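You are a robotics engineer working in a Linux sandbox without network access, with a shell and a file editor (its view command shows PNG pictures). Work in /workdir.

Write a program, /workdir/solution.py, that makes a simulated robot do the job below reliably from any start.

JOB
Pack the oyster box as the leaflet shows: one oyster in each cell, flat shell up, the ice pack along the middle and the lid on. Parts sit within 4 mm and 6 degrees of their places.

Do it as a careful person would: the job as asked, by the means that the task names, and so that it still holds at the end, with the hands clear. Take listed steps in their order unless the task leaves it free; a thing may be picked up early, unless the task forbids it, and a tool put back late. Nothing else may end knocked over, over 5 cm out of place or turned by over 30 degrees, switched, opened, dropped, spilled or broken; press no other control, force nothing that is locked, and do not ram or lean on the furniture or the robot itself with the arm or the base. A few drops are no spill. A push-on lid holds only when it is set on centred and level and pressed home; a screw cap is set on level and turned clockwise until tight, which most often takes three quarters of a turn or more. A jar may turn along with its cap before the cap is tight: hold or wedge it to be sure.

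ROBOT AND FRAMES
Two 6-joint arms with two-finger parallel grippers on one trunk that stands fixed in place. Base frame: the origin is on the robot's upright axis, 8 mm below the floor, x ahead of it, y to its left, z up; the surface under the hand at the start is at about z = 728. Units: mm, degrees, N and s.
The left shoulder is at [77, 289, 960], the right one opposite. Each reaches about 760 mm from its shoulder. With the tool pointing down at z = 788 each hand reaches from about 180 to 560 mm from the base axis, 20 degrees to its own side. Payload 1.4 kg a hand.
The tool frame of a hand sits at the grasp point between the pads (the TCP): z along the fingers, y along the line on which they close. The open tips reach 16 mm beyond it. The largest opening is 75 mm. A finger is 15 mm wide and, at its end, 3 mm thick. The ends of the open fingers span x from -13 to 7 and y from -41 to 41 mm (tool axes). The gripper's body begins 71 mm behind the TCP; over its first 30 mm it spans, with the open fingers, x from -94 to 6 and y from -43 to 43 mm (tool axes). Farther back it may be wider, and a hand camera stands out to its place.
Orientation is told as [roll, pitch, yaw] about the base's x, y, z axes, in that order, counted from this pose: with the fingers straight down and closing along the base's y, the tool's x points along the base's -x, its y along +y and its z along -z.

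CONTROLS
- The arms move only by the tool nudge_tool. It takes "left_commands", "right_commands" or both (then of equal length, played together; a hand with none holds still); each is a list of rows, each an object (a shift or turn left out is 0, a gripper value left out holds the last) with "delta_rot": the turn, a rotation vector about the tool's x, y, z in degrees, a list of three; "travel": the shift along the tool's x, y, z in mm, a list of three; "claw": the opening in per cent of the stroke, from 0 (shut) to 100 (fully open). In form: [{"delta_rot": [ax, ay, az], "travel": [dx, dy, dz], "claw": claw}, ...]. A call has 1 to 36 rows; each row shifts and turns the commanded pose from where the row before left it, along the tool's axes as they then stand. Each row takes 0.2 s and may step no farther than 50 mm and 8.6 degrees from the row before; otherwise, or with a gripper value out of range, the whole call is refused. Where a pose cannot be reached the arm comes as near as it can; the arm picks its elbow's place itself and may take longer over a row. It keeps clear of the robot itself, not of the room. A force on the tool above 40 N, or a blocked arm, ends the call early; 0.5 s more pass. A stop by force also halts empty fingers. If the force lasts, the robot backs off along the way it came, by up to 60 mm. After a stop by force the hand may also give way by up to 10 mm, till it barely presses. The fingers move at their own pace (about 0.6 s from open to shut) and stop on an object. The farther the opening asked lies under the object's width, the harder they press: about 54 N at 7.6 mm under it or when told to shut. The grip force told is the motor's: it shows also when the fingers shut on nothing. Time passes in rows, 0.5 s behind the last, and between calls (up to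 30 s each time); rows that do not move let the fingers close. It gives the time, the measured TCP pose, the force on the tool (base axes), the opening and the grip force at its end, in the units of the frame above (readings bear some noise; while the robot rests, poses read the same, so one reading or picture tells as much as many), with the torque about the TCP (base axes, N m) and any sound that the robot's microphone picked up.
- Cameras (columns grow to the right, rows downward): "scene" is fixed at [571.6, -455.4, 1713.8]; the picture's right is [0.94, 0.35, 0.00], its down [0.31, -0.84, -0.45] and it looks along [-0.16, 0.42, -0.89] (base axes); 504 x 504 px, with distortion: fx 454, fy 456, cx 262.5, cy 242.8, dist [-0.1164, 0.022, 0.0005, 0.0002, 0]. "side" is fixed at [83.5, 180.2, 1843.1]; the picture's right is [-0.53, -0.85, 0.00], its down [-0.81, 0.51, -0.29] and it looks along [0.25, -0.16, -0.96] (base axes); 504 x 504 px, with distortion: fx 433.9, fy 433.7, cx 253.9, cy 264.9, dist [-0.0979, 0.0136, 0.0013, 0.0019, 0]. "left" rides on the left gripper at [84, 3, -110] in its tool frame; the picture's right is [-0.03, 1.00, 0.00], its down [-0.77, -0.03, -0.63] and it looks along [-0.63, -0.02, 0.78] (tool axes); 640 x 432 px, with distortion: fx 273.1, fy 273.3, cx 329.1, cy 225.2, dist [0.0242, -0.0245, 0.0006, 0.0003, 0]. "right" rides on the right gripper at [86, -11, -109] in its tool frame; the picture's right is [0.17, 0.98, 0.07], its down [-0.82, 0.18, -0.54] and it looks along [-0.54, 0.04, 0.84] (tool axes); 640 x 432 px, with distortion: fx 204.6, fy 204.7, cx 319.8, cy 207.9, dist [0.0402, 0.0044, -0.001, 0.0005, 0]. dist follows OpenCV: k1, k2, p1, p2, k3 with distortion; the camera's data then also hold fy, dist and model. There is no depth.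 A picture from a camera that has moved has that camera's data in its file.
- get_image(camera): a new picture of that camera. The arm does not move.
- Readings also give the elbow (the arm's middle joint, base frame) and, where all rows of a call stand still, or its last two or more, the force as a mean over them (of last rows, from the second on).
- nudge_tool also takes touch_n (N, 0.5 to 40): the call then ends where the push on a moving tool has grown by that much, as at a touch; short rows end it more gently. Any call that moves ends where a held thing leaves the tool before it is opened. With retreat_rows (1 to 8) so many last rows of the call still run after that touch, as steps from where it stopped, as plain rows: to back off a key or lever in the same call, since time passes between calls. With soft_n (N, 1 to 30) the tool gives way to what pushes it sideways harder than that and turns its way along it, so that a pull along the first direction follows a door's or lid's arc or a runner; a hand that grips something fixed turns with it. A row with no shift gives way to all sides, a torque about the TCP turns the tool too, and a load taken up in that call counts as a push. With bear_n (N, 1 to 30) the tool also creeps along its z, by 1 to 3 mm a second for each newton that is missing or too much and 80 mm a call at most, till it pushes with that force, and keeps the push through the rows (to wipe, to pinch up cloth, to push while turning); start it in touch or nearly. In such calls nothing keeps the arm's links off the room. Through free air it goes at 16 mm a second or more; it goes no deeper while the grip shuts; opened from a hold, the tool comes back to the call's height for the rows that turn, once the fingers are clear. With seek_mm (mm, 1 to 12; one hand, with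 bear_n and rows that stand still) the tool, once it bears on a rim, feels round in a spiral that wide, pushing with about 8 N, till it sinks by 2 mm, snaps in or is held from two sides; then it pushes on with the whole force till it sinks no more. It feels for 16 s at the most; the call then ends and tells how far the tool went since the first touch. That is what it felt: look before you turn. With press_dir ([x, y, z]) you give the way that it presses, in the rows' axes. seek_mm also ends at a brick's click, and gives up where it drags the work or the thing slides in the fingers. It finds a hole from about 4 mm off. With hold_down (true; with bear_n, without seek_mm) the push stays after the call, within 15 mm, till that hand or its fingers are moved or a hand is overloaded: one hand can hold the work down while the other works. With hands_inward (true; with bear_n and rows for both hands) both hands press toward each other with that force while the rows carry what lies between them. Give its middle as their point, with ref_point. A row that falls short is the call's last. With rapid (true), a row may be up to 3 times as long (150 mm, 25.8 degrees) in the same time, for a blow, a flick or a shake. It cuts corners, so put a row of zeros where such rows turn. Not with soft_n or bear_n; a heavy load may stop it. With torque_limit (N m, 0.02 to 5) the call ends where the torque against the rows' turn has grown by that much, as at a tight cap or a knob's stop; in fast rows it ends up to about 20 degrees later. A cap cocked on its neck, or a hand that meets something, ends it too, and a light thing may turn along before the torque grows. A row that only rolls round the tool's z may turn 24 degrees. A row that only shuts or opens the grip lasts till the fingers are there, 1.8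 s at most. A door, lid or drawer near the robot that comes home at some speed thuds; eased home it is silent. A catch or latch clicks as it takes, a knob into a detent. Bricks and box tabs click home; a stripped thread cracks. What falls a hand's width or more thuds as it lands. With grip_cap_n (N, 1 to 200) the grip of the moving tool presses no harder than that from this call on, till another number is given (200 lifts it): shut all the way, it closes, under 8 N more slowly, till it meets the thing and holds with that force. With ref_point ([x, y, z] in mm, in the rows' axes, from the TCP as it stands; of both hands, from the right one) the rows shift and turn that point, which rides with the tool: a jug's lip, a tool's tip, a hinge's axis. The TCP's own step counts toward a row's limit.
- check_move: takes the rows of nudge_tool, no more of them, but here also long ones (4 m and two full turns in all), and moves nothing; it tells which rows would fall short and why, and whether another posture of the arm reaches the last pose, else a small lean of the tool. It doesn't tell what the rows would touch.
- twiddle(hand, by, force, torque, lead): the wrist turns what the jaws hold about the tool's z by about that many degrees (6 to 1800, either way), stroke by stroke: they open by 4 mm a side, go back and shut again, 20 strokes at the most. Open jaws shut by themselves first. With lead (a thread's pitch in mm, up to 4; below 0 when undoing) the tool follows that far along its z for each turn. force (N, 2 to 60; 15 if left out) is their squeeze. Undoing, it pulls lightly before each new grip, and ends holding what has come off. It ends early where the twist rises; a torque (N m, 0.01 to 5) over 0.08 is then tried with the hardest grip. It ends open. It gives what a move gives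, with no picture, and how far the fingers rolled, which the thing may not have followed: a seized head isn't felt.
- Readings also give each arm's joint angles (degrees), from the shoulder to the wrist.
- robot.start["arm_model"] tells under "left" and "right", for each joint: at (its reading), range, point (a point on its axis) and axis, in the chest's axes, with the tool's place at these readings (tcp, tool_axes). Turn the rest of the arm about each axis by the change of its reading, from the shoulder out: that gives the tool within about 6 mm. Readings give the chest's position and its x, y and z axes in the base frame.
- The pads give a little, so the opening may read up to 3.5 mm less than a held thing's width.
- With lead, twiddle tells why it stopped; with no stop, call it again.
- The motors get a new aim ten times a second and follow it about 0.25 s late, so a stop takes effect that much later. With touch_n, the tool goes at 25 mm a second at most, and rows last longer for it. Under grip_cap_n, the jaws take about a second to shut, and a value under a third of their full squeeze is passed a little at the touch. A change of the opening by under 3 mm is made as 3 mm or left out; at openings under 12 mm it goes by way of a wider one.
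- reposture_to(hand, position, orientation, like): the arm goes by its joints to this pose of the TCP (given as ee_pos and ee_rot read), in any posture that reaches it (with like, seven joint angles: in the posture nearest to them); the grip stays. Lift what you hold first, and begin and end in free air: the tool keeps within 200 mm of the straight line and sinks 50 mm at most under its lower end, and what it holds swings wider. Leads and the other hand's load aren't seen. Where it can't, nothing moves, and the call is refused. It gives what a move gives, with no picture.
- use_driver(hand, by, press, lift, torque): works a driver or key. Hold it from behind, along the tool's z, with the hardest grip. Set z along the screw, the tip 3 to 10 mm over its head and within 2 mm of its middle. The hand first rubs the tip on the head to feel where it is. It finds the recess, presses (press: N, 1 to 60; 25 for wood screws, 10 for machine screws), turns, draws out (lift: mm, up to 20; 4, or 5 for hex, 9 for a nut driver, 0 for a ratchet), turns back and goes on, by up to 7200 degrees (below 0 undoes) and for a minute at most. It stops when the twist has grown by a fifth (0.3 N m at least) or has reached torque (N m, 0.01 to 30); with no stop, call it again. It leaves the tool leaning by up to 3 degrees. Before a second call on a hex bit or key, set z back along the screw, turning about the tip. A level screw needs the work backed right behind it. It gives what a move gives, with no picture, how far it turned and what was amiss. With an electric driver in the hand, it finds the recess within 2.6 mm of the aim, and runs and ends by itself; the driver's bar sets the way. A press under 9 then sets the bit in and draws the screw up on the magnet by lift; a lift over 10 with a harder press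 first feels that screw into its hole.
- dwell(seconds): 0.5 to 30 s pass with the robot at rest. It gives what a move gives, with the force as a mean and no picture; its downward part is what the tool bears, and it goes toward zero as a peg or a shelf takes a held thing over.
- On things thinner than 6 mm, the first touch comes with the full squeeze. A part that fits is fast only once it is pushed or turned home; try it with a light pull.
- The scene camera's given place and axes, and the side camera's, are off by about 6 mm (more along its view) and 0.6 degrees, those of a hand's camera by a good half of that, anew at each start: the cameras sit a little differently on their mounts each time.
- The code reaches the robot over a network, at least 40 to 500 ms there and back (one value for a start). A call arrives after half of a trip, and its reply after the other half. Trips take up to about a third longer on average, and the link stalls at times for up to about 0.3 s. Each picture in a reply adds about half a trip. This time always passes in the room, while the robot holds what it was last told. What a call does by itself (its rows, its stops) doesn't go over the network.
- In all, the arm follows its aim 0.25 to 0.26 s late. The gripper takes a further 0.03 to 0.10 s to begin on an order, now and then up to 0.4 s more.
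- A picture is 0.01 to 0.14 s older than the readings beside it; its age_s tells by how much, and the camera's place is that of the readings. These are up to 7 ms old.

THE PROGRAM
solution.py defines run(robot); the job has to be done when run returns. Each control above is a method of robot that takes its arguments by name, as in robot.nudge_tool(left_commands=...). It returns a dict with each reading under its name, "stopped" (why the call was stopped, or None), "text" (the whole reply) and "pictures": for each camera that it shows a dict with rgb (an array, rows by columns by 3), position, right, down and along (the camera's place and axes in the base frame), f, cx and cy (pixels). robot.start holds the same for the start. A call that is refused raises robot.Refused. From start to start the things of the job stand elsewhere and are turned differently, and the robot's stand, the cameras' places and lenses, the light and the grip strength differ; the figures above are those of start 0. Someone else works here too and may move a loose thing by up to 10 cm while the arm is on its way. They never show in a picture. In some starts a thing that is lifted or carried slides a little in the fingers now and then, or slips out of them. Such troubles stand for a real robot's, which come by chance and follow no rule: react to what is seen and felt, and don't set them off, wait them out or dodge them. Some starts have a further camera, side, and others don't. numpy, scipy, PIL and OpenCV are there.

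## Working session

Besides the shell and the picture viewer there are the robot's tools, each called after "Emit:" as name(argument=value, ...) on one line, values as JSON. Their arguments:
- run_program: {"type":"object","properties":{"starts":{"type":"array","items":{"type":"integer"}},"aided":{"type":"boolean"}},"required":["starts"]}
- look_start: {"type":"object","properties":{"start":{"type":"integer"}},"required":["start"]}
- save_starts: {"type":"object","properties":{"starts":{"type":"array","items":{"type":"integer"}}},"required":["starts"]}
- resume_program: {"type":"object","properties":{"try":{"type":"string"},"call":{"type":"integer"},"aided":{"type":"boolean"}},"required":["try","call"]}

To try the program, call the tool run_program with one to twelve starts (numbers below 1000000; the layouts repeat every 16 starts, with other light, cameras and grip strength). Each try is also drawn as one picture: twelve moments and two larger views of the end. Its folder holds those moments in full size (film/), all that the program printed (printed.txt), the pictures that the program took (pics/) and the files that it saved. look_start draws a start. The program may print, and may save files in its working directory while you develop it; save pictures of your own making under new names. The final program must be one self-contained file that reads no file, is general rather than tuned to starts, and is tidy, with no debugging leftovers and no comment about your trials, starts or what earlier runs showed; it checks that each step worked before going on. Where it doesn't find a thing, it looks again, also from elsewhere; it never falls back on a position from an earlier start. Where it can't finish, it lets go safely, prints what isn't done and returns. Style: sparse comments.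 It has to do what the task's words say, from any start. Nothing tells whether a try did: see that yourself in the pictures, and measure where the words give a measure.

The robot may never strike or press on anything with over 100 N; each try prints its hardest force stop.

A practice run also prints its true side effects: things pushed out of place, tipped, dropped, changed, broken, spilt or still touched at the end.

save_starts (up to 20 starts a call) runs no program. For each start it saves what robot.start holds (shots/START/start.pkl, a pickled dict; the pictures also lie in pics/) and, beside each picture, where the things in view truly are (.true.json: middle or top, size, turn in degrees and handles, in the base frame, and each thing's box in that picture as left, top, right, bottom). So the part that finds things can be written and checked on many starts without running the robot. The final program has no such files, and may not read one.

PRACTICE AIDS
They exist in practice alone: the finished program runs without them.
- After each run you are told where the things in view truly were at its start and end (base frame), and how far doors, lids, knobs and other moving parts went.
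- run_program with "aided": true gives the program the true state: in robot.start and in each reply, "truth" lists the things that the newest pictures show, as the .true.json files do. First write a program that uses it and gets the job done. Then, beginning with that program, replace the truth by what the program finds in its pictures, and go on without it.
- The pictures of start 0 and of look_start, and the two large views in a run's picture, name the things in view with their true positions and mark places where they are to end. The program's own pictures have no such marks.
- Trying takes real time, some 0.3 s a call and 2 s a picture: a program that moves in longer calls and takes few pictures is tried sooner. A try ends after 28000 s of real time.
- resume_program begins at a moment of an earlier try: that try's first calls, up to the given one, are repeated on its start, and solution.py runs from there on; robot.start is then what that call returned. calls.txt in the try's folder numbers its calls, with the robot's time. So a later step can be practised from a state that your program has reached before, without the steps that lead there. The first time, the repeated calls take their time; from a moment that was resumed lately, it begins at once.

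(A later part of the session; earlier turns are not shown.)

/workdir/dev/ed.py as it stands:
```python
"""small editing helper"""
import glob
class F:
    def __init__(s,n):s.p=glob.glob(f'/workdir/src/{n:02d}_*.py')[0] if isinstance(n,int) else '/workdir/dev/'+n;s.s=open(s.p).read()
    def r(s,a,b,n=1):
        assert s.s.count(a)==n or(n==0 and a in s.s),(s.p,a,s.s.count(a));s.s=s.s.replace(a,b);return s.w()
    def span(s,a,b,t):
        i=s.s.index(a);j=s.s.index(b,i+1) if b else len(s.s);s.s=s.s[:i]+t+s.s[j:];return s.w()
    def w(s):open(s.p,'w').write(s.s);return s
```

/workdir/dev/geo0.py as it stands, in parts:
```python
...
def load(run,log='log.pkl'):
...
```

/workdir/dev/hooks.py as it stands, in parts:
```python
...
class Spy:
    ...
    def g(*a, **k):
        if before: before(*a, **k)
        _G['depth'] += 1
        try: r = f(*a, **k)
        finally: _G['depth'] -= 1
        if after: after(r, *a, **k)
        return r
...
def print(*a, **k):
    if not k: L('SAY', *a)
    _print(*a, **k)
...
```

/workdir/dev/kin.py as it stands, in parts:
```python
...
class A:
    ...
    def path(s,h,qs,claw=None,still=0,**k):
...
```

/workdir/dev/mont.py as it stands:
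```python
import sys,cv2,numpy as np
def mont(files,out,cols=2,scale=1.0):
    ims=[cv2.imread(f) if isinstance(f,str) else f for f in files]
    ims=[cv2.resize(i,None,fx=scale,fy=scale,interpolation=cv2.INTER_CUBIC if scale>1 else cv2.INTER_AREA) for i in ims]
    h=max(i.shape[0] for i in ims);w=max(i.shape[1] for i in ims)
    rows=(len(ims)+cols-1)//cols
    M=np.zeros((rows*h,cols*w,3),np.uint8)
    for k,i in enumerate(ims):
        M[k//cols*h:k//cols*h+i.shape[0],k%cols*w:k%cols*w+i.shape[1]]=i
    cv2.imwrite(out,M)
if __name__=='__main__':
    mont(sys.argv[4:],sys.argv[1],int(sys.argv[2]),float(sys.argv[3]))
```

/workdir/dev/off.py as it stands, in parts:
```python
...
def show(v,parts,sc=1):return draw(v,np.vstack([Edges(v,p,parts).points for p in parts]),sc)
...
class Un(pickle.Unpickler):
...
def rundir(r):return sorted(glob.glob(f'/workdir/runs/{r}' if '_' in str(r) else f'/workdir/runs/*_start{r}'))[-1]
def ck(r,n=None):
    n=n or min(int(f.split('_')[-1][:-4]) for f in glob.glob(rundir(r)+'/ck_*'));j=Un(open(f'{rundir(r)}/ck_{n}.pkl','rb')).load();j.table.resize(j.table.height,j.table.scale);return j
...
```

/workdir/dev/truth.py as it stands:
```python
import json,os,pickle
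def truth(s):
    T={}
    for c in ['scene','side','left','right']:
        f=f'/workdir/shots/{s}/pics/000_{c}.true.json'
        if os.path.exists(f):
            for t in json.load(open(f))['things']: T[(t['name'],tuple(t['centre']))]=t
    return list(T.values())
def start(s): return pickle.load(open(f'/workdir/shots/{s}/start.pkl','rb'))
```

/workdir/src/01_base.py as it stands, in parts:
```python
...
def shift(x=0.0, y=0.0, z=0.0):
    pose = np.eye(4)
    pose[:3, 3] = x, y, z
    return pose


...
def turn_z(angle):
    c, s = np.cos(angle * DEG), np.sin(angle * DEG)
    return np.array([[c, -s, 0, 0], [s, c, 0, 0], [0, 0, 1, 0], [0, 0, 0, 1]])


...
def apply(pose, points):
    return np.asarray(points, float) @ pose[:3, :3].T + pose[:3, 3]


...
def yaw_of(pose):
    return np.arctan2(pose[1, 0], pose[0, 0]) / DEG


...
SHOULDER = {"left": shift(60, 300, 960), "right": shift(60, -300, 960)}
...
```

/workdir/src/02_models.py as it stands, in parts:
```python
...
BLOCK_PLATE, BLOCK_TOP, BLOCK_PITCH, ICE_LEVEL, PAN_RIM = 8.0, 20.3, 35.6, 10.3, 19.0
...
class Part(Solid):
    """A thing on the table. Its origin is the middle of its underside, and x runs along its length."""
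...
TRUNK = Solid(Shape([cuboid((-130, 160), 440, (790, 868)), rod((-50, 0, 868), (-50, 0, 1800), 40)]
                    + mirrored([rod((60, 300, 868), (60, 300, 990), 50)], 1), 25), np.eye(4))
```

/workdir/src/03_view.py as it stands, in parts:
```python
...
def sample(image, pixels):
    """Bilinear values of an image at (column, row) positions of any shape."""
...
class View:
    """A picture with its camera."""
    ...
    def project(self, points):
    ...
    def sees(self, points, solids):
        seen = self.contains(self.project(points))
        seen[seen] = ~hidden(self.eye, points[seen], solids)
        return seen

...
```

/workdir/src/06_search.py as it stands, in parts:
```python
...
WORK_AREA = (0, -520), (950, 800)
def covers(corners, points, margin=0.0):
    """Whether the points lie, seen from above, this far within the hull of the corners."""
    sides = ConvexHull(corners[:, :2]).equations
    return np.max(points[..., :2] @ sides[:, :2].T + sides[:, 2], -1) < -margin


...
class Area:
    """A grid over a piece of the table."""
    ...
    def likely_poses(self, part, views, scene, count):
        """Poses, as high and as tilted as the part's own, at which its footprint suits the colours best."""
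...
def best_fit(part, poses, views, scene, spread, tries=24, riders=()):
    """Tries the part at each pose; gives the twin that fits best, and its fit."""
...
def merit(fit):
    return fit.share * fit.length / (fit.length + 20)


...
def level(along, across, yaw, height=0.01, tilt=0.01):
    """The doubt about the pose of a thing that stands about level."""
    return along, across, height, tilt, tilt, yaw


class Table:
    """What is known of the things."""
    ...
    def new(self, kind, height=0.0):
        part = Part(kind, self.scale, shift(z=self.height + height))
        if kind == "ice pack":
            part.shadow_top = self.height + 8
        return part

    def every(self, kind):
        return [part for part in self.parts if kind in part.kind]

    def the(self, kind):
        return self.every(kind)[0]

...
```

Emit:
run_program(starts=[106,107,114,115,118,119,124,127], aided=true)

```text
start 106: the program ran to its end; ended at 497 s after 159 calls; force stops 0; side effects: none; picture: runs/046_start106/film.png
truly, at the start (base frame, mm): oyster box middle [491.0, 54.0, 754.0], turned -15.0 degrees; long divider middle [625.0, 291.0, 748.0], turned -102.0 degrees; short divider middle [658.0, 284.0, 748.0], turned 78.0 degrees; short divider middle [691.0, 277.0, 748.0], turned 78.0 degrees; cupped oyster middle [416.0, -187.0, 744.0], turned 61.0 degrees; cupped oyster middle [407.0, -262.0, 744.0], turned 115.0 degrees; cupped oyster middle [355.0, -337.0, 744.0], turned 20.0 degrees; cupped oyster middle [307.0, -143.0, 744.0], turned -141.0 degrees; cupped oyster middle [309.0, -219.0, 744.0], turned -132.0 degrees; cupped oyster middle [273.0, -315.0, 744.0], turned -88.0 degrees; ice pack middle [567.0, -232.0, 731.0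], turned -120.0 degrees; box lid middle [476.0, 427.0, 736.0], turned -110.0 degrees; ice pan middle [348.0, -236.0, 731.0], turned -108.0 degrees; divider block middle [658.0, 284.0, 732.0], turned -102.0 degrees
truly, at the end (base frame, mm): oyster box middle [491.0, 54.0, 754.0], turned -15.0 degrees; long divider middle [625.0, 291.0, 748.0], turned -102.0 degrees; short divider middle [658.0, 284.0, 748.0], turned 78.0 degrees; short divider middle [691.0, 277.0, 748.0], turned 78.0 degrees; cupped oyster middle [416.0, -187.0, 744.0], turned 61.0 degrees; cupped oyster middle [407.0, -262.0, 744.0], turned 115.0 degrees; cupped oyster middle [355.0, -337.0, 744.0], turned 20.0 degrees; cupped oyster middle [307.0, -143.0, 744.0], turned -141.0 degrees; cupped oyster middle [309.0, -219.0, 744.0], turned -132.0 degrees; cupped oyster middle [273.0, -315.0, 744.0], turned -88.0 degrees; ice pack middle [567.0, -232.0, 731.0], turned -120.0 degrees; box lid middle [476.0, 427.0, 736.0], turned -110.0 degrees; ice pan middle [348.0, -236.0, 731.0], turned -108.0 degrees; yellow gift tin middle [319.0, -815.0, 749.0], turned -58.0 degrees
Trying again: the oyster was not found.
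Trying again: the oyster was not found.
Trying again: the oyster was not found.

start 107: the program ran to its end; ended at 1640 s after 639 calls; force stops 0; side effects: none; picture: runs/046_start107/film.png
truly, at the start (base frame, mm): oyster box middle [489.0, 73.0, 764.0], turned -83.0 degrees; long divider middle [700.0, 356.0, 757.0], turned -102.0 degrees; short divider middle [736.0, 349.0, 757.0], turned 78.0 degrees; short divider middle [772.0, 341.0, 757.0], turned 78.0 degrees; cupped oyster middle [511.0, -173.0, 752.0], turned -99.0 degrees; cupped oyster middle [498.0, -276.0, 752.0], turned 0.0 degrees; cupped oyster middle [469.0, -352.0, 752.0], turned -146.0 degrees; cupped oyster middle [408.0, -156.0, 752.0], turned -70.0 degrees; cupped oyster middle [398.0, -246.0, 752.0], turned 7.0 degrees; cupped oyster middle [364.0, -328.0, 752.0], turned 85.0 degrees; ice pack middle [646.0, -218.0, 738.0], turned -108.0 degrees; box lid middle [555.0, 378.0, 744.0], turned -106.0 degrees; ice pan middle [436.0, -261.0, 738.0], turned -105.0 degrees; yellow gift tin middle [337.0, -804.0, 740.0], turned -39.0 degrees
truly, at the end (base frame, mm): oyster box middle [501.0, 38.0, 764.0], turned -98.0 degrees; long divider middle [501.0, 37.0, 754.0], turned 82.0 degrees; short divider middle [507.0, 79.0, 754.0], turned -8.0 degrees; short divider middle [495.0, -4.0, 754.0], turned -8.0 degrees; cupped oyster middle [554.0, 29.0, 747.0], turned -100.0 degrees; cupped oyster middle [447.0, 47.0, 747.0], turned -97.0 degrees; cupped oyster middle [544.0, -54.0, 747.0], turned -98.0 degrees; cupped oyster middle [565.0, 112.0, 747.0], turned -98.0 degrees; cupped oyster middle [435.0, -39.0, 747.0], turned -97.0 degrees; cupped oyster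 middle [460.0, 129.0, 747.0], turned -98.0 degrees; ice pack middle [500.0, 35.0, 783.0], turned -98.0 degrees; box lid middle [501.0, 38.0, 806.0], turned 82.0 degrees; ice pan middle [436.0, -261.0, 738.0], turned -105.0 degrees; yellow gift tin middle [337.0, -804.0, 740.0], turned -39.0 degrees
Trying again: the box is not where it was.

start 114: the program ran to its end; ended at 1362 s after 525 calls; force stops 0; side effects: none; picture: runs/046_start114/film.png
truly, at the start (base frame, mm): oyster box middle [419.0, 125.0, 761.0], turned -91.0 degrees; long divider middle [624.0, 442.0, 747.0], turned -92.0 degrees; short divider middle [672.0, 441.0, 755.0], turned 88.0 degrees; short divider middle [708.0, 439.0, 755.0], turned 88.0 degrees; cupped oyster middle [481.0, -124.0, 751.0], turned -123.0 degrees; cupped oyster middle [460.0, -200.0, 751.0], turned -147.0 degrees; cupped oyster middle [439.0, -289.0, 751.0], turned 120.0 degrees; cupped oyster middle [378.0, -96.0, 751.0], turned -180.0 degrees; cupped oyster middle [361.0, -176.0, 751.0], turned 105.0 degrees; cupped oyster middle [326.0, -280.0, 751.0], turned -160.0 degrees; ice pack middle [702.0, -209.0, 736.0], turned -121.0 degrees; box lid middle [464.0, 415.0, 742.0], turned -81.0 degrees; ice pan middle [393.0, -201.0, 737.0], turned -103.0 degrees; yellow gift tin middle [302.0, -829.0, 738.0], turned -65.0 degrees
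truly, at the end (base frame, mm): oyster box middle [410.0, 134.0, 761.0], turned -91.0 degrees; long divider middle [410.0, 134.0, 752.0], turned -91.0 degrees; short divider middle [410.0, 94.0, 752.0], turned -1.0 degrees; short divider middle [411.0, 174.0, 752.0], turned 179.0 degrees; cupped oyster middle [459.0, 50.0, 746.0], turned -91.0 degrees; cupped oyster middle [360.0, 135.0, 746.0], turned -90.0 degrees; cupped oyster middle [460.0, 214.0, 746.0], turned -92.0 degrees; cupped oyster middle [461.0, 134.0, 746.0], turned -92.0 degrees; cupped oyster middle [361.0, 215.0, 746.0], turned -91.0 degrees; cupped oyster middle [359.0, 53.0, 746.0], turned -91.0 degrees; ice pack middle [411.0, 132.0, 780.0], turned -90.0 degrees; box lid middle [410.0, 134.0, 802.0], turned 89.0 degrees; ice pan middle [393.0, -201.0, 737.0], turned -103.0 degrees; yellow gift tin middle [302.0, -829.0, 738.0], turned -65.0 degrees; divider block middle [673.0, 439.0, 738.0], turned -93.0 degrees

start 115: the program ran to its end; ended at 1268 s after 494 calls; force stops 0; side effects: none; picture: runs/046_start115/film.png
truly, at the start (base frame, mm): oyster box middle [343.0, 254.0, 746.0], turned -168.0 degrees; long divider middle [375.0, 563.0, 739.0], turned -84.0 degrees; short divider middle [410.0, 567.0, 739.0], turned 96.0 degrees; short divider middle [445.0, 570.0, 739.0], turned 96.0 degrees; cupped oyster middle [399.0, 33.0, 735.0], turned -57.0 degrees; cupped oyster middle [403.0, -29.0, 735.0], turned -80.0 degrees; cupped oyster middle [414.0, -124.0, 735.0], turned -100.0 degrees; cupped oyster middle [291.0, 24.0, 735.0], turned 146.0 degrees; cupped oyster middle [318.0, -83.0, 735.0], turned -72.0 degrees; cupped oyster middle [327.0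, -149.0, 735.0], turned 134.0 degrees; ice pack middle [590.0, -35.0, 721.0], turned 111.0 degrees; box lid middle [214.0, 547.0, 727.0], turned -83.0 degrees; yellow gift tin middle [484.0, -639.0, 723.0], turned 37.0 degrees; leaflet middle [643.0, 343.0, 836.0], turned -79.0 degrees; divider block middle [410.0, 567.0, 722.0], turned -84.0 degrees; ice pan middle [360.0, -56.0, 721.0], turned -76.0 degrees
truly, at the end (base frame, mm): oyster box middle [348.0, 260.0, 746.0], turned -166.0 degrees; long divider middle [348.0, 260.0, 736.0], turned -166.0 degrees; short divider middle [309.0, 251.0, 736.0], turned -76.0 degrees; short divider middle [387.0, 270.0, 736.0], turned -76.0 degrees; cupped oyster middle [359.0, 211.0, 730.0], turned -166.0 degrees; cupped oyster middle [415.0, 327.0, 730.0], turned -166.0 degrees; cupped oyster middle [437.0, 231.0, 730.0], turned -166.0 degrees; cupped oyster middle [257.0, 291.0, 730.0], turned -166.0 degrees; cupped oyster middle [281.0, 192.0, 730.0], turned -167.0 degrees; cupped oyster middle [336.0, 310.0, 730.0], turned -165.0 degrees; ice pack middle [350.0, 260.0, 765.0], turned -166.0 degrees; box lid middle [349.0, 260.0, 786.0], turned -166.0 degrees; divider block middle [411.0, 567.0, 722.0], turned -84.0 degrees; yellow gift tin middle [484.0, -639.0, 723.0], turned 37.0 degrees; leaflet middle [643.0, 343.0, 836.0], turned -79.0 degrees
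Trying again: the lid is not where it was.

start 118: the program ran to its end; ended at 1963 s after 725 calls; force stops 0; side effects: none; picture: runs/046_start118/film.png
truly, at the start (base frame, mm): oyster box middle [437.0, 142.0, 743.0], turned -173.0 degrees; long divider middle [542.0, 415.0, 737.0], turned -102.0 degrees; short divider middle [574.0, 408.0, 737.0], turned 78.0 degrees; short divider middle [607.0, 401.0, 737.0], turned 78.0 degrees; cupped oyster middle [367.0, -126.0, 734.0], turned -87.0 degrees; cupped oyster middle [367.0, -215.0, 734.0], turned -159.0 degrees; cupped oyster middle [343.0, -305.0, 734.0], turned 168.0 degrees; cupped oyster middle [270.0, -130.0, 734.0], turned -90.0 degrees; cupped oyster middle [251.0, -217.0, 734.0], turned -17.0 degrees; cupped oyster middle [228.0, -319.0, 734.0], turned -120.0 degrees; ice pack middle [597.0, -197.0, 720.0], turned 81.0 degrees; box lid middle [378.0, 481.0, 725.0], turned -102.0 degrees; ice pan middle [309.0, -223.0, 721.0], turned -97.0 degrees; divider block middle [574.0, 408.0, 721.0], turned -102.0 degrees; leaflet middle [739.0, 154.0, 836.0], turned -95.0 degrees
truly, at the end (base frame, mm): oyster box middle [425.0, 144.0, 743.0], turned -174.0 degrees; long divider middle [426.0, 144.0, 735.0], turned -174.0 degrees; short divider middle [463.0, 147.0, 735.0], turned -84.0 degrees; short divider middle [387.0, 140.0, 735.0], turned 96.0 degrees; cupped oyster middle [497.0, 197.0, 728.0], turned 5.0 degrees; cupped oyster middle [430.0, 97.0, 728.0], turned 5.0 degrees; cupped oyster middle [355.0, 87.0, 728.0], turned 5.0 degrees; cupped oyster middle [419.0, 194.0, 728.0], turned 7.0 degrees; cupped oyster middle [506.0, 103.0, 728.0], turned 4.0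 degrees; cupped oyster middle [342.0, 185.0, 728.0], turned 4.0 degrees; ice pack middle [426.0, 143.0, 761.0], turned 5.0 degrees; box lid middle [426.0, 143.0, 782.0], turned -174.0 degrees; ice pan middle [309.0, -223.0, 721.0], turned -97.0 degrees; divider block middle [575.0, 408.0, 721.0], turned -102.0 degrees; yellow gift tin middle [273.0, -812.0, 723.0], turned 43.0 degrees
Trying again: the left hand came down on something.
Trying again: the left hand came down on something.

start 119: the program ran to its end; ended at 1321 s after 527 calls; force stops 0; side effects: none; picture: runs/046_start119/film.png
truly, at the start (base frame, mm): oyster box middle [395.0, 243.0, 755.0], turned 124.0 degrees; long divider middle [506.0, 578.0, 748.0], turned -66.0 degrees; short divider middle [541.0, 593.0, 748.0], turned 114.0 degrees; short divider middle [575.0, 609.0, 748.0], turned 114.0 degrees; cupped oyster middle [481.0, 4.0, 743.0], turned -83.0 degrees; cupped oyster middle [507.0, -85.0, 743.0], turned -65.0 degrees; cupped oyster middle [490.0, -170.0, 743.0], turned -127.0 degrees; cupped oyster middle [395.0, -9.0, 743.0], turned 151.0 degrees; cupped oyster middle [401.0, -91.0, 743.0], turned 115.0 degrees; cupped oyster middle [384.0, -181.0, 743.0], turned -85.0 degrees; ice pack middle [731.0, -45.0, 728.0], turned -148.0 degrees; box lid middle [308.0, 565.0, 735.0], turned 106.0 degrees; ice pan middle [444.0, -95.0, 728.0], turned -81.0 degrees; divider block middle [541.0, 593.0, 730.0], turned -66.0 degrees; yellow gift tin middle [574.0, -632.0, 730.0], turned -35.0 degrees
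truly, at the end (base frame, mm): oyster box middle [389.0, 241.0, 755.0], turned 125.0 degrees; long divider middle [389.0, 241.0, 745.0], turned -55.0 degrees; short divider middle [414.0, 206.0, 745.0], turned -145.0 degrees; short divider middle [365.0, 277.0, 745.0], turned -145.0 degrees; cupped oyster middle [433.0, 273.0, 738.0], turned -56.0 degrees; cupped oyster middle [344.0, 209.0, 738.0], turned -57.0 degrees; cupped oyster middle [393.0, 139.0, 738.0], turned -60.0 degrees; cupped oyster middle [385.0, 346.0, 738.0], turned -57.0 degrees; cupped oyster middle [294.0, 283.0, 738.0], turned -57.0 degrees; cupped oyster middle [483.0, 199.0, 738.0], turned -57.0 degrees; ice pack middle [389.0, 242.0, 776.0], turned 124.0 degrees; box lid middle [390.0, 241.0, 799.0], turned -55.0 degrees; divider block middle [541.0, 589.0, 730.0], turned -66.0 degrees; yellow gift tin middle [574.0, -632.0, 730.0], turned -35.0 degrees

start 124: the program ran to its end; ended at 1621 s after 608 calls; force stops 0; side effects: none; picture: runs/046_start124/film.png
truly, at the start (base frame, mm): oyster box middle [350.0, 246.0, 762.0], turned -88.0 degrees; long divider middle [460.0, 588.0, 756.0], turned -107.0 degrees; short divider middle [501.0, 582.0, 756.0], turned 67.0 degrees; short divider middle [533.0, 569.0, 756.0], turned 67.0 degrees; cupped oyster middle [432.0, -9.0, 752.0], turned 88.0 degrees; cupped oyster middle [470.0, -76.0, 752.0], turned 141.0 degrees; cupped oyster middle [471.0, -174.0, 752.0], turned -100.0 degrees; cupped oyster middle [341.0, -42.0, 752.0], turned -119.0 degrees; cupped oyster middle [348.0, -135.0, 752.0], turned 66.0 degrees; cupped oyster middle [356.0, -211.0, 752.0], turned -156.0 degrees; ice pack middle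 [621.0, -183.0, 738.0], turned 88.0 degrees; box lid middle [235.0, 552.0, 743.0], turned -87.0 degrees; ice pan middle [402.0, -105.0, 738.0], turned -83.0 degrees; leaflet middle [669.0, 216.0, 853.0], turned -76.0 degrees; yellow gift tin middle [491.0, -710.0, 740.0], turned 67.0 degrees; divider block middle [501.0, 582.0, 739.0], turned -113.0 degrees
truly, at the end (base frame, mm): oyster box middle [389.0, 242.0, 762.0], turned -84.0 degrees; long divider middle [389.0, 242.0, 753.0], turned 96.0 degrees; short divider middle [385.0, 281.0, 753.0], turned 6.0 degrees; short divider middle [393.0, 203.0, 753.0], turned 6.0 degrees; cupped oyster middle [430.0, 327.0, 746.0], turned 98.0 degrees; cupped oyster middle [349.0, 159.0, 746.0], turned 97.0 degrees; cupped oyster middle [332.0, 315.0, 746.0], turned 97.0 degrees; cupped oyster middle [445.0, 167.0, 746.0], turned 95.0 degrees; cupped oyster middle [437.0, 248.0, 746.0], turned 95.0 degrees; cupped oyster middle [339.0, 237.0, 746.0], turned 96.0 degrees; ice pack middle [390.0, 244.0, 780.0], turned 97.0 degrees; box lid middle [390.0, 242.0, 801.0], turned 96.0 degrees; divider block middle [499.0, 579.0, 739.0], turned -113.0 degrees; yellow gift tin middle [491.0, -710.0, 740.0], turned 67.0 degrees; ice pan middle [402.0, -105.0, 738.0], turned -83.0 degrees
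Trying again: the short divider caught on something.
Trying again: the short divider caught on something.

start 127: the program ran to its end; ended at 1443 s after 504 calls; force stops 0; side effects: none; picture: runs/046_start127/film.png
truly, at the start (base frame, mm): oyster box middle [329.0, 237.0, 746.0], turned -168.0 degrees; long divider middle [387.0, 578.0, 740.0], turned -102.0 degrees; short divider middle [425.0, 559.0, 740.0], turned 83.0 degrees; short divider middle [458.0, 555.0, 740.0], turned 83.0 degrees; cupped oyster middle [371.0, 43.0, 736.0], turned -156.0 degrees; cupped oyster middle [394.0, -47.0, 736.0], turned 27.0 degrees; cupped oyster middle [413.0, -163.0, 736.0], turned -143.0 degrees; cupped oyster middle [287.0, 10.0, 736.0], turned -42.0 degrees; cupped oyster middle [291.0, -82.0, 736.0], turned 6.0 degrees; cupped oyster middle [320.0, -149.0, 736.0], turned -72.0 degrees; ice pack middle [631.0, -110.0, 722.0], turned 2.0 degrees; box lid middle [208.0, 511.0, 728.0], turned -72.0 degrees; ice pan middle [350.0, -62.0, 722.0], turned -78.0 degrees; leaflet middle [605.0, 198.0, 838.0], turned -77.0 degrees; divider block middle [425.0, 559.0, 723.0], turned -97.0 degrees
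truly, at the end (base frame, mm): oyster box middle [323.0, 241.0, 746.0], turned -167.0 degrees; long divider middle [323.0, 241.0, 737.0], turned -167.0 degrees; short divider middle [285.0, 232.0, 737.0], turned -77.0 degrees; short divider middle [361.0, 250.0, 737.0], turned -77.0 degrees; cupped oyster middle [311.0, 289.0, 731.0], turned 14.0 degrees; cupped oyster middle [389.0, 308.0, 731.0], turned 14.0 degrees; cupped oyster middle [258.0, 176.0, 731.0], turned 12.0 degrees; cupped oyster middle [410.0, 212.0, 731.0], turned 14.0 degrees; cupped oyster middle [236.0, 272.0, 731.0], turned 14.0 degrees; ice pack middle [322.0, 242.0, 764.0], turned 13.0 degrees; box lid middle [322.0, 241.0, 785.0], turned -167.0 degrees; divider block middle [425.0, 560.0, 723.0], turned -99.0 degrees; yellow gift tin middle [546.0, -631.0, 725.0], turned -6.0 degrees; leaflet middle [603.0, 209.0, 838.0], turned -77.0 degrees
Trying again: the oyster is not where it was.
```

```bash
cd /workdir/dev; export OMP_NUM_THREADS=1 OPENBLAS_NUM_THREADS=1; python3 ends.py 046; cat > /tmp/a.py <<'E'
import sys;sys.path.insert(0,'/workdir/dev')
from off import *
h,sc,parts,D=pickle.load(open('/tmp/leaf106.pkl','rb'));table=Table();table.height,table.scale=h,sc;table.parts=[Part(a,sc,p) for a,p in parts];V=[]
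for d in D:v=View.__new__(View);v.__dict__.update(d);V.append(v)
print(h,sc)
part = table.new("oyster", ICE_LEVEL);F=[]
for pose in Area(*WORK_AREA, 4).likely_poses(part, V, table.parts, 14):
    p,f=best_fit(part, [pose @ turn_z(yaw) for yaw in (-15, 15, 165, 195)], V, table.parts, level(4, 4, 10))
    print(pose[:2,3].round(),p.pose[:2,3].round(),round(yaw_of(p.pose)),'%.2f %.0f'%f,'%.2f'%merit(f));F.append(p)
ims=[show(V[k],F+table.parts,0.8) for k in(0,12,15,16,18,23)]
cv2.imwrite('/workdir/v/a.png',np.vstack([np.hstack(ims[:3]),np.hstack(ims[3:])]))
E
python3 /tmp/a.py
```

```text
046_start107 [0.4 1.7 2.7 1.3 1.9 2.4] ice [ 3.4 -0.5 -1.  -3.3  0. ]
046_start114 [0.6 2.6 1.2 1.3 0.9 1.8] ice [ 1.6  0.6  0.6 -1.6  1. ]
046_start115 [2.  2.1 0.8 1.3 1.3 1.1] ice [-1.9  0.5  2.   0.   0. ]
046_start118 [nan nan nan nan nan nan] ice [-0.4  1.   0.5 -1.  -0.2]
046_start119 [2.4 1.3 0.8 1.1 2.2 1.5] ice [ 0.5 -0.4  0.   0.6 -1. ]
046_start124 [0.4 1.9 1.7 1.2 0.9 1.9] ice [-2.3  1.2  1.   2.4  0.2]
046_start127 [1.6 1.3 1.  1.3 0.9 0.7] ice [ 0.7 -1.2 -1.   1.   0. ]
[ 0.21  0.03  0.12 -0.06 -0.25] [0.94 1.22 0.77 1.22 1.34]
[ 0.23  0.19  0.3  -0.27  0.  ] [1.83 0.83 1.   1.73 0.55]
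723.1973706223042 0.9323292890572246
[ 48. 761.] [ 49. 759.] 70 0.49 23 0.26
[ 33. 780.] [ 33. 779.] -11 0.45 26 0.26
[ 96. 644.] [ 96. 644.] 129 0.59 19 0.29
[ 60. 737.] [ 61. 736.] 137 0.53 23 0.29
[124.  91.] [121.  90.] -75 0.18 56 0.14
[ 37. 436.] [ 34. 436.] 158 0.23 134 0.20
[ 185. -400.] [ 184. -399.] -17 0.21 72 0.17
[124.  69.] [126.  68.] -110 0.16 62 0.12
[ 77. 656.] [ 77. 655.] -14 0.52 28 0.30
[ 63. 764.] [ 62. 763.] 24 0.43 22 0.23
[ 48. 787.] [ 48. 784.] -128 0.45 20 0.22
[ 176. -385.] [ 178. -382.] -53 0.12 98 0.10
[103. 656.] [103. 661.] 16 0.52 23 0.28
[ 188. -416.] [ 187. -416.] 157 0.29 41 0.20
```

View /workdir/v/a.png

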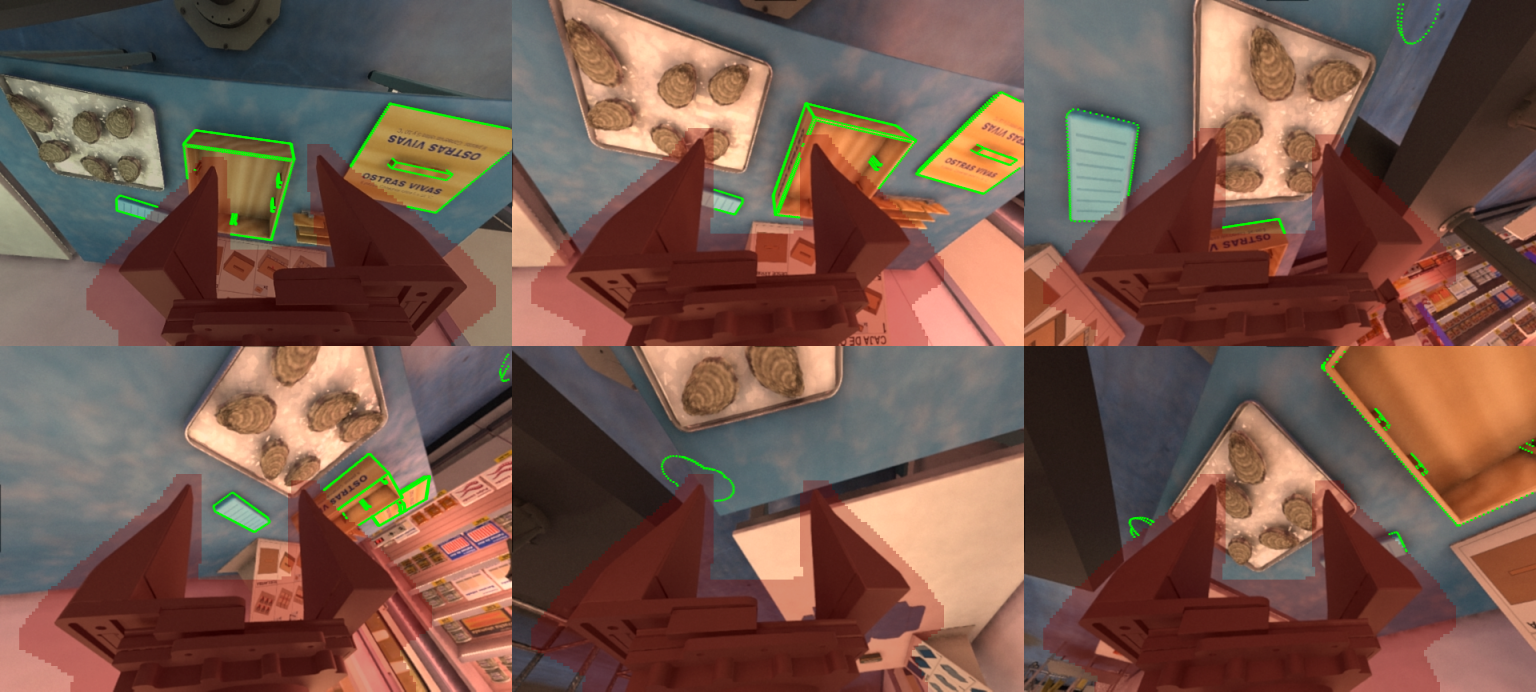

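```bash
cd /workdir/dev; export OMP_NUM_THREADS=1 OPENBLAS_NUM_THREADS=1; cat > t_wb0.py <<'E'
from off import *
import json
seen={}
for r in sorted(glob.glob('/workdir/runs/0*/views.pkl')):
    r=r.split('/')[-2];seen[int(r.split('start')[1])]=r
out=[]
def cols(V,table,O):
    res={}
    pts={'oyster':np.vstack([apply(o,np.array([[x,y,27.] for x in range(-24,16,4) for y in range(-8,9,4)])) for o in O])}
    c=np.array([o[:3,3] for o in O]);g=Area(c.min(0),c.max(0)[:2],5).grid.reshape(-1,2);g=g[covers(c,g)]
    pts['ice']=np.c_[g,np.full(len(g),table.height+ICE_LEVEL)]
    pts['pack']=apply(table.the('ice pack').pose,np.array([[x,y,18.5*table.scale] for x in range(-60,61,4) for y in range(-16,17,4)]))
    sc=[Part('oyster',table.scale*1.2,o) for o in O]
    for k,p in pts.items():
        res[k]=np.median(np.vstack([sample(v.rgb,v.project(p[s])) for v in V if (s:=v.sees(p,[table.the('box'),TRUNK]+sc*(k=='ice'))).any()]),0)+1.
    return res
for s,r in seen.items():
    if r<'021':continue
    j=ck(r);V=Un(open(rundir(r)+'/views.pkl','rb')).load()[:24]
    for v in V:v.rgb=cv2.imdecode(v.rgb,1)[...,::-1].copy()
    for k,a in enumerate(j.arms):
        W=V[12*k:12*k+12];g=np.diag(a.gains)
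        files=[f for f in sorted(glob.glob(rundir(r)+f'/pics/*_{a.side}.png')) if '000_' not in f][:12]
        raw=len(files)==12 and int(os.path.basename(files[-1])[:3])<75
        for v,f in zip(W,files if raw else [0]*12):v.rgb=cv2.imread(f)[...,::-1].copy() if raw else np.clip(v.rgb/g,0,255).astype(np.uint8)
        out.append(dict(s=s,side=a.side,raw=raw,im=np.array([v.rgb[::4,::4] for v in W]),**cols(W,j.table,[o.pose for o in j.table.every('oyster')])))
h,sc,parts,D=pickle.load(open('/tmp/leaf106.pkl','rb'));table=Table();table.height,table.scale=h,sc;table.parts=[Part(a,sc,p) for a,p in parts];V=[]
for d in D:v=View.__new__(View);v.__dict__.update(d);V.append(v)
O=[shift(*t['centre'][:2],h+ICE_LEVEL)@turn_z(t['yaw']-90) for t in truth(106) if 'cupped' in t['name']]
for k,side in enumerate(SHOULDER):
    W=V[12*k:12*k+12]
    for v,f in zip(W,[f for f in sorted(glob.glob(f'/workdir/runs/044_start106/pics/*_{side}.png')) if '000_' not in f]):v.rgb=cv2.imread(f)[...,::-1].copy()
    out.append(dict(s=106,side=side,raw=True,im=np.array([v.rgb[::4,::4] for v in W]),**cols(W,table,O)))
pickle.dump(out,open('/tmp/wb.pkl','wb'));print(len(out),sum(d['raw'] for d in out))
E
python3 t_wb0.py; cat > t_wb.py <<'E'
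import pickle,numpy as np
np.set_printoptions(precision=2,suppress=True,linewidth=200)
D=pickle.load(open('/tmp/wb.pkl','rb'))
def old(p):return np.median(p[(p.min(1)>.75*p.max(1))&(p[:,1]>100)],0)
def top(q):
    def f(p):
        m=p.min(1);return np.median(p[m>=np.percentile(m,q)],0)
    return f
def unclipped(q):
    def f(p):
        p=p[p.max(1)<252];m=p.min(1);return np.median(p[m>=np.percentile(m,q)],0)
    return f
def it(q,n,t=.75):
    def f(p):
        w=unclipped(q)(p)
        for _ in range(n):
            b=p*w[1]/w;w=np.median(p[(b.min(1)>t*b.max(1))&(b[:,1]>100)],0)
        return w
    return f
def grey(p):return np.exp(np.log(p).mean(0))
def med(p):return np.median(p,0)
E=dict(none=lambda p:np.ones(3),old=old,top97=top(97),top99=top(99),u95=unclipped(95),u97=unclipped(97),u99=unclipped(99),it1=it(98,1),it3=it(98,3),it1b=it(98,1,.85),it3b=it(98,3,.85),grey=grey,med=med,ice=None)
for n,f in E.items():
    R={k:[] for k in('oyster','ice','pack')}
    for d in D:
        p=d['im'][:,:50].reshape(-1,3)+1.;w=f(p) if f else d['ice']
        for k in R:c=np.log(d[k]/w);R[k].append([c[0]-c[1],c[0]-c[2]])
    print(n.ljust(6),*['| %s m%s s%s %s %s'%(k,np.median(R[k],0),np.std(R[k],0),np.min(R[k],0),np.max(R[k],0)) for k in list(R)[:2]])
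    if n=='old':print([(d['s'],d['side'],np.round(r,2)) for d,r in zip(D,R['oyster']) if r[0]>.2 or r[0]<.05])
E
python3 t_wb.py
```

```text
98 32
none   | oyster m[0.13 0.33] s[0.06 0.08] [-0.01  0.11] [0.29 0.58] | ice m[0.07 0.07] s[0.05 0.07] [-0.05 -0.15] [0.22 0.33]
old    | oyster m[0.07 0.27] s[0.05 0.1 ] [-0.02  0.1 ] [0.37 0.75] | ice m[ 0.01 -0.01] s[0.05 0.11] [-0.1  -0.15] [0.29 0.5 ]
[(44, 'left', array([0.03, 0.11])), (48, 'left', array([-0.01,  0.26])), (48, 'right', array([0.03, 0.24])), (51, 'left', array([-0.01,  0.2 ])), (52, 'left', array([0.01, 0.26])), (53, 'left', array([0.01, 0.19])), (56, 'left', array([0.01, 0.16])), (57, 'left', array([0.  , 0.14])), (58, 'left', array([0.05, 0.32])), (58, 'right', array([0.03, 0.25])), (61, 'left', array([0.02, 0.23])), (62, 'left', array([-0.  ,  0.13])), (66, 'right', array([0.03, 0.21])), (67, 'left', array([-0.01,  0.2 ])), (76, 'left', array([0.  , 0.19])), (78, 'left', array([-0.01,  0.3 ])), (79, 'left', array([0.  , 0.16])), (80, 'left', array([0.03, 0.31])), (82, 'left', array([0.01, 0.17])), (83, 'left', array([0.03, 0.27])), (84, 'left', array([0.05, 0.38])), (85, 'left', array([0.04, 0.16])), (86, 'left', array([0.  , 0.19])), (87, 'left', array([0.05, 0.28])), (88, 'left', array([-0.02,  0.14])), (89, 'left', array([0.01, 0.16])), (101, 'left', array([0.01, 0.16])), (109, 'left', array([0.03, 0.22])), (99, 'left', array([0.03, 0.1 ])), (115, 'left', array([0.01, 0.19])), (119, 'left', array([0.02, 0.26])), (124, 'left', array([0.02, 0.19])), (127, 'left', array([0.01, 0.12])), (106, 'left', array([0.04, 0.34])), (106, 'right', array([0.37, 0.75]))]
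top97  | oyster m[0.05 0.24] s[0.06 0.11] [-0.12 -0.17] [0.16 0.39] | ice m[-0.   -0.02] s[0.05 0.09] [-0.17 -0.44] [0.09 0.08]
top99  | oyster m[0.06 0.25] s[0.05 0.08] [-0.12 -0.02] [0.21 0.39] | ice m[ 0.01 -0.01] s[0.04 0.06] [-0.14 -0.29] [0.13 0.13]
u95    | oyster m[0.05 0.24] s[0.07 0.14] [-0.13 -0.2 ] [0.15 0.45] | ice m[-0.   -0.02] s[0.06 0.12] [-0.21 -0.43] [0.07 0.22]
u97    | oyster m[0.05 0.24] s[0.05 0.11] [-0.08 -0.06] [0.14 0.39] | ice m[-0.01 -0.02] s[0.04 0.08] [-0.15 -0.32] [0.04 0.1 ]
u99    | oyster m[0.06 0.24] s[0.05 0.08] [-0.12  0.03] [0.15 0.39] | ice m[ 0.01 -0.01] s[0.04 0.05] [-0.15 -0.18] [0.04 0.04]
it1    | oyster m[0.04 0.23] s[0.06 0.11] [-0.12 -0.16] [0.14 0.41] | ice m[-0.02 -0.03] s[0.05 0.08] [-0.18 -0.43] [0.04 0.17]
it3    | oyster m[0.05 0.24] s[0.08 0.18] [-0.23 -0.36] [0.17 0.6 ] | ice m[-0.01 -0.03] s[0.07 0.17] [-0.25 -0.63] [0.14 0.36]
it1b   | oyster m[0.04 0.23] s[0.06 0.08] [-0.13  0.  ] [0.14 0.38] | ice m[-0.01 -0.03] s[0.05 0.05] [-0.19 -0.24] [0.04 0.03]
it3b   | oyster m[0.04 0.22] s[0.06 0.08] [-0.13  0.  ] [0.14 0.37] | ice m[-0.01 -0.03] s[0.05 0.06] [-0.18 -0.23] [0.04 0.06]
grey   | oyster m[0.14 0.42] s[0.08 0.16] [-0.04  0.1 ] [0.32 0.76] | ice m[0.08 0.18] s[0.07 0.14] [-0.07 -0.16] [0.24 0.36]
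med    | oyster m[0.24 0.62] s[0.12 0.22] [-0.16  0.07] [0.53 1.09] | ice m[0.18 0.38] s[0.12 0.21] [-0.22 -0.14] [0.45 0.69]
ice    | oyster m[0.06 0.26] s[0.02 0.05] [0.   0.14] [0.12 0.4 ] | ice m[0. 0.] s[0. 0.] [0. 0.] [0. 0.]
```

```bash
cd /workdir/dev; export OMP_NUM_THREADS=1 OPENBLAS_NUM_THREADS=1; python3 - <<'E'
from ed import F
F('t_wb0.py').r("    return res\n","""    g=Area((150,-450),(650,650),8).grid.reshape(-1,2);g=np.c_[g,np.full(len(g),720.)]
    res['top']=np.vstack([sample(v.rgb,v.project(g))[v.sees(g,[])] for v in V])+1.
    return res
""")
E
python3 t_wb0.py; cat > t_wb.py <<'E'
import pickle,numpy as np
np.set_printoptions(precision=2,suppress=True,linewidth=200)
D=pickle.load(open('/tmp/wb.pkl','rb'))
def old(p):return np.median(p[(p.min(1)>.75*p.max(1))&(p[:,1]>100)],0)
def top(q,k,n=1):
    def f(p):
        w=np.array([1.07,1,1])
        for _ in range(n):
            b=p/w;m=b.min(1)-k*b.max(1);w=np.median(p[m>=np.percentile(m,q)],0)
        return w
    return f
E=dict(old=old,ice=None)
for q in 97,99:
  for k in 0,.3,.5:
    for n in 1,3:E[f't{q},{k},{n}']=top(q,k,n)
for src in 'im','top':
  for n,f in E.items():
    R={k:[] for k in('oyster','ice','pack')}
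    for d in D:
        p=d['im'][:,:50].reshape(-1,3)+1. if src=='im' else d['top'];w=f(p) if f else d['ice']
        for k in R:c=np.log(d[k]/w);R[k].append([c[0]-c[1],c[0]-c[2]])
    print(src,n.ljust(10),*['| %s m%s s%s %s %s'%(k,np.median(R[k],0),np.std(R[k],0),np.min(R[k],0),np.max(R[k],0)) for k in ('oyster','ice')])
E
python3 t_wb.py
```

```text
98 32
im old        | oyster m[0.07 0.27] s[0.05 0.1 ] [-0.02  0.1 ] [0.37 0.75] | ice m[ 0.01 -0.01] s[0.05 0.11] [-0.1  -0.15] [0.29 0.5 ]
im ice        | oyster m[0.06 0.26] s[0.02 0.05] [0.   0.14] [0.12 0.4 ] | ice m[0. 0.] s[0. 0.] [0. 0.] [0. 0.]
im t97,0,1    | oyster m[0.05 0.23] s[0.06 0.11] [-0.12 -0.17] [0.16 0.39] | ice m[-0.01 -0.02] s[0.05 0.09] [-0.17 -0.44] [0.09 0.08]
im t97,0,3    | oyster m[0.05 0.23] s[0.07 0.15] [-0.15 -0.29] [0.16 0.39] | ice m[-0.01 -0.03] s[0.06 0.13] [-0.22 -0.52] [0.09 0.08]
im t97,0.3,1  | oyster m[0.06 0.25] s[0.05 0.09] [-0.14 -0.01] [0.16 0.39] | ice m[ 0.   -0.02] s[0.04 0.06] [-0.17 -0.22] [0.09 0.12]
im t97,0.3,3  | oyster m[0.06 0.24] s[0.06 0.12] [-0.13 -0.24] [0.16 0.45] | ice m[ 0.   -0.02] s[0.05 0.1 ] [-0.2  -0.52] [0.08 0.2 ]
im t97,0.5,1  | oyster m[0.06 0.25] s[0.05 0.08] [-0.12  0.01] [0.16 0.41] | ice m[ 0.   -0.01] s[0.04 0.05] [-0.15 -0.17] [0.09 0.17]
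im t97,0.5,3  | oyster m[0.06 0.25] s[0.05 0.1 ] [-0.14 -0.02] [0.15 0.48] | ice m[ 0.   -0.02] s[0.04 0.07] [-0.17 -0.23] [0.07 0.23]
im t99,0,1    | oyster m[0.06 0.24] s[0.05 0.08] [-0.12 -0.02] [0.21 0.39] | ice m[ 0.01 -0.01] s[0.04 0.06] [-0.14 -0.29] [0.13 0.13]
im t99,0,3    | oyster m[0.06 0.24] s[0.06 0.1 ] [-0.12 -0.16] [0.21 0.39] | ice m[ 0.   -0.01] s[0.05 0.08] [-0.14 -0.43] [0.13 0.13]
im t99,0.3,1  | oyster m[0.07 0.25] s[0.05 0.08] [-0.12  0.02] [0.21 0.39] | ice m[ 0.01 -0.01] s[0.04 0.05] [-0.15 -0.21] [0.13 0.13]
im t99,0.3,3  | oyster m[0.06 0.25] s[0.05 0.08] [-0.13  0.01] [0.21 0.4 ] | ice m[ 0.01 -0.01] s[0.04 0.06] [-0.15 -0.22] [0.13 0.13]
im t99,0.5,1  | oyster m[0.07 0.26] s[0.04 0.07] [-0.11  0.09] [0.21 0.39] | ice m[ 0.01 -0.  ] s[0.03 0.04] [-0.16 -0.17] [0.13 0.13]
im t99,0.5,3  | oyster m[0.07 0.26] s[0.05 0.08] [-0.13  0.01] [0.2  0.39] | ice m[ 0.01 -0.  ] s[0.04 0.05] [-0.17 -0.19] [0.12 0.12]
top old        | oyster m[0.05 0.25] s[0.04 0.09] [-0.01  0.11] [0.34 0.72] | ice m[-0.01 -0.02] s[0.04 0.09] [-0.08 -0.13] [0.26 0.47]
top ice        | oyster m[0.06 0.26] s[0.02 0.05] [0.   0.14] [0.12 0.4 ] | ice m[0. 0.] s[0. 0.] [0. 0.] [0. 0.]
top t97,0,1    | oyster m[0.06 0.25] s[0.04 0.07] [-0.04  0.02] [0.16 0.39] | ice m[-0.   -0.01] s[0.03 0.05] [-0.1  -0.24] [0.09 0.16]
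top t97,0,3    | oyster m[0.06 0.24] s[0.04 0.1 ] [-0.08 -0.11] [0.16 0.51] | ice m[-0.   -0.01] s[0.04 0.08] [-0.17 -0.37] [0.12 0.28]
top t97,0.3,1  | oyster m[0.06 0.25] s[0.03 0.06] [-0.05  0.07] [0.16 0.4 ] | ice m[ 0.   -0.01] s[0.02 0.04] [-0.09 -0.17] [0.08 0.17]
top t97,0.3,3  | oyster m[0.06 0.25] s[0.04 0.07] [-0.04 -0.05] [0.16 0.51] | ice m[ 0.   -0.01] s[0.03 0.06] [-0.13 -0.31] [0.08 0.28]
top t97,0.5,1  | oyster m[0.06 0.25] s[0.03 0.06] [-0.06  0.08] [0.16 0.39] | ice m[ 0. -0.] s[0.02 0.03] [-0.11 -0.18] [0.08 0.13]
top t97,0.5,3  | oyster m[0.06 0.25] s[0.03 0.07] [-0.06  0.05] [0.15 0.51] | ice m[ 0.   -0.01] s[0.03 0.05] [-0.1  -0.17] [0.08 0.28]
top t99,0,1    | oyster m[0.07 0.25] s[0.03 0.06] [-0.05  0.06] [0.21 0.4 ] | ice m[ 0.01 -0.  ] s[0.02 0.03] [-0.09 -0.16] [0.13 0.13]
top t99,0,3    | oyster m[0.07 0.25] s[0.04 0.06] [-0.03  0.05] [0.21 0.39] | ice m[ 0.01 -0.  ] s[0.03 0.04] [-0.09 -0.16] [0.13 0.13]
top t99,0.3,1  | oyster m[0.07 0.26] s[0.03 0.06] [-0.07  0.06] [0.21 0.4 ] | ice m[ 0.01 -0.  ] s[0.02 0.03] [-0.11 -0.2 ] [0.13 0.13]
top t99,0.3,3  | oyster m[0.07 0.26] s[0.03 0.06] [-0.07  0.05] [0.21 0.4 ] | ice m[ 0.01 -0.  ] s[0.03 0.04] [-0.11 -0.2 ] [0.13 0.13]
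top t99,0.5,1  | oyster m[0.07 0.26] s[0.03 0.06] [-0.07  0.06] [0.21 0.39] | ice m[0.01 0.  ] s[0.02 0.03] [-0.11 -0.2 ] [0.13 0.13]
top t99,0.5,3  | oyster m[0.07 0.26] s[0.03 0.06] [-0.07  0.06] [0.21 0.4 ] | ice m[0.01 0.  ] s[0.02 0.04] [-0.11 -0.19] [0.13 0.12]
```

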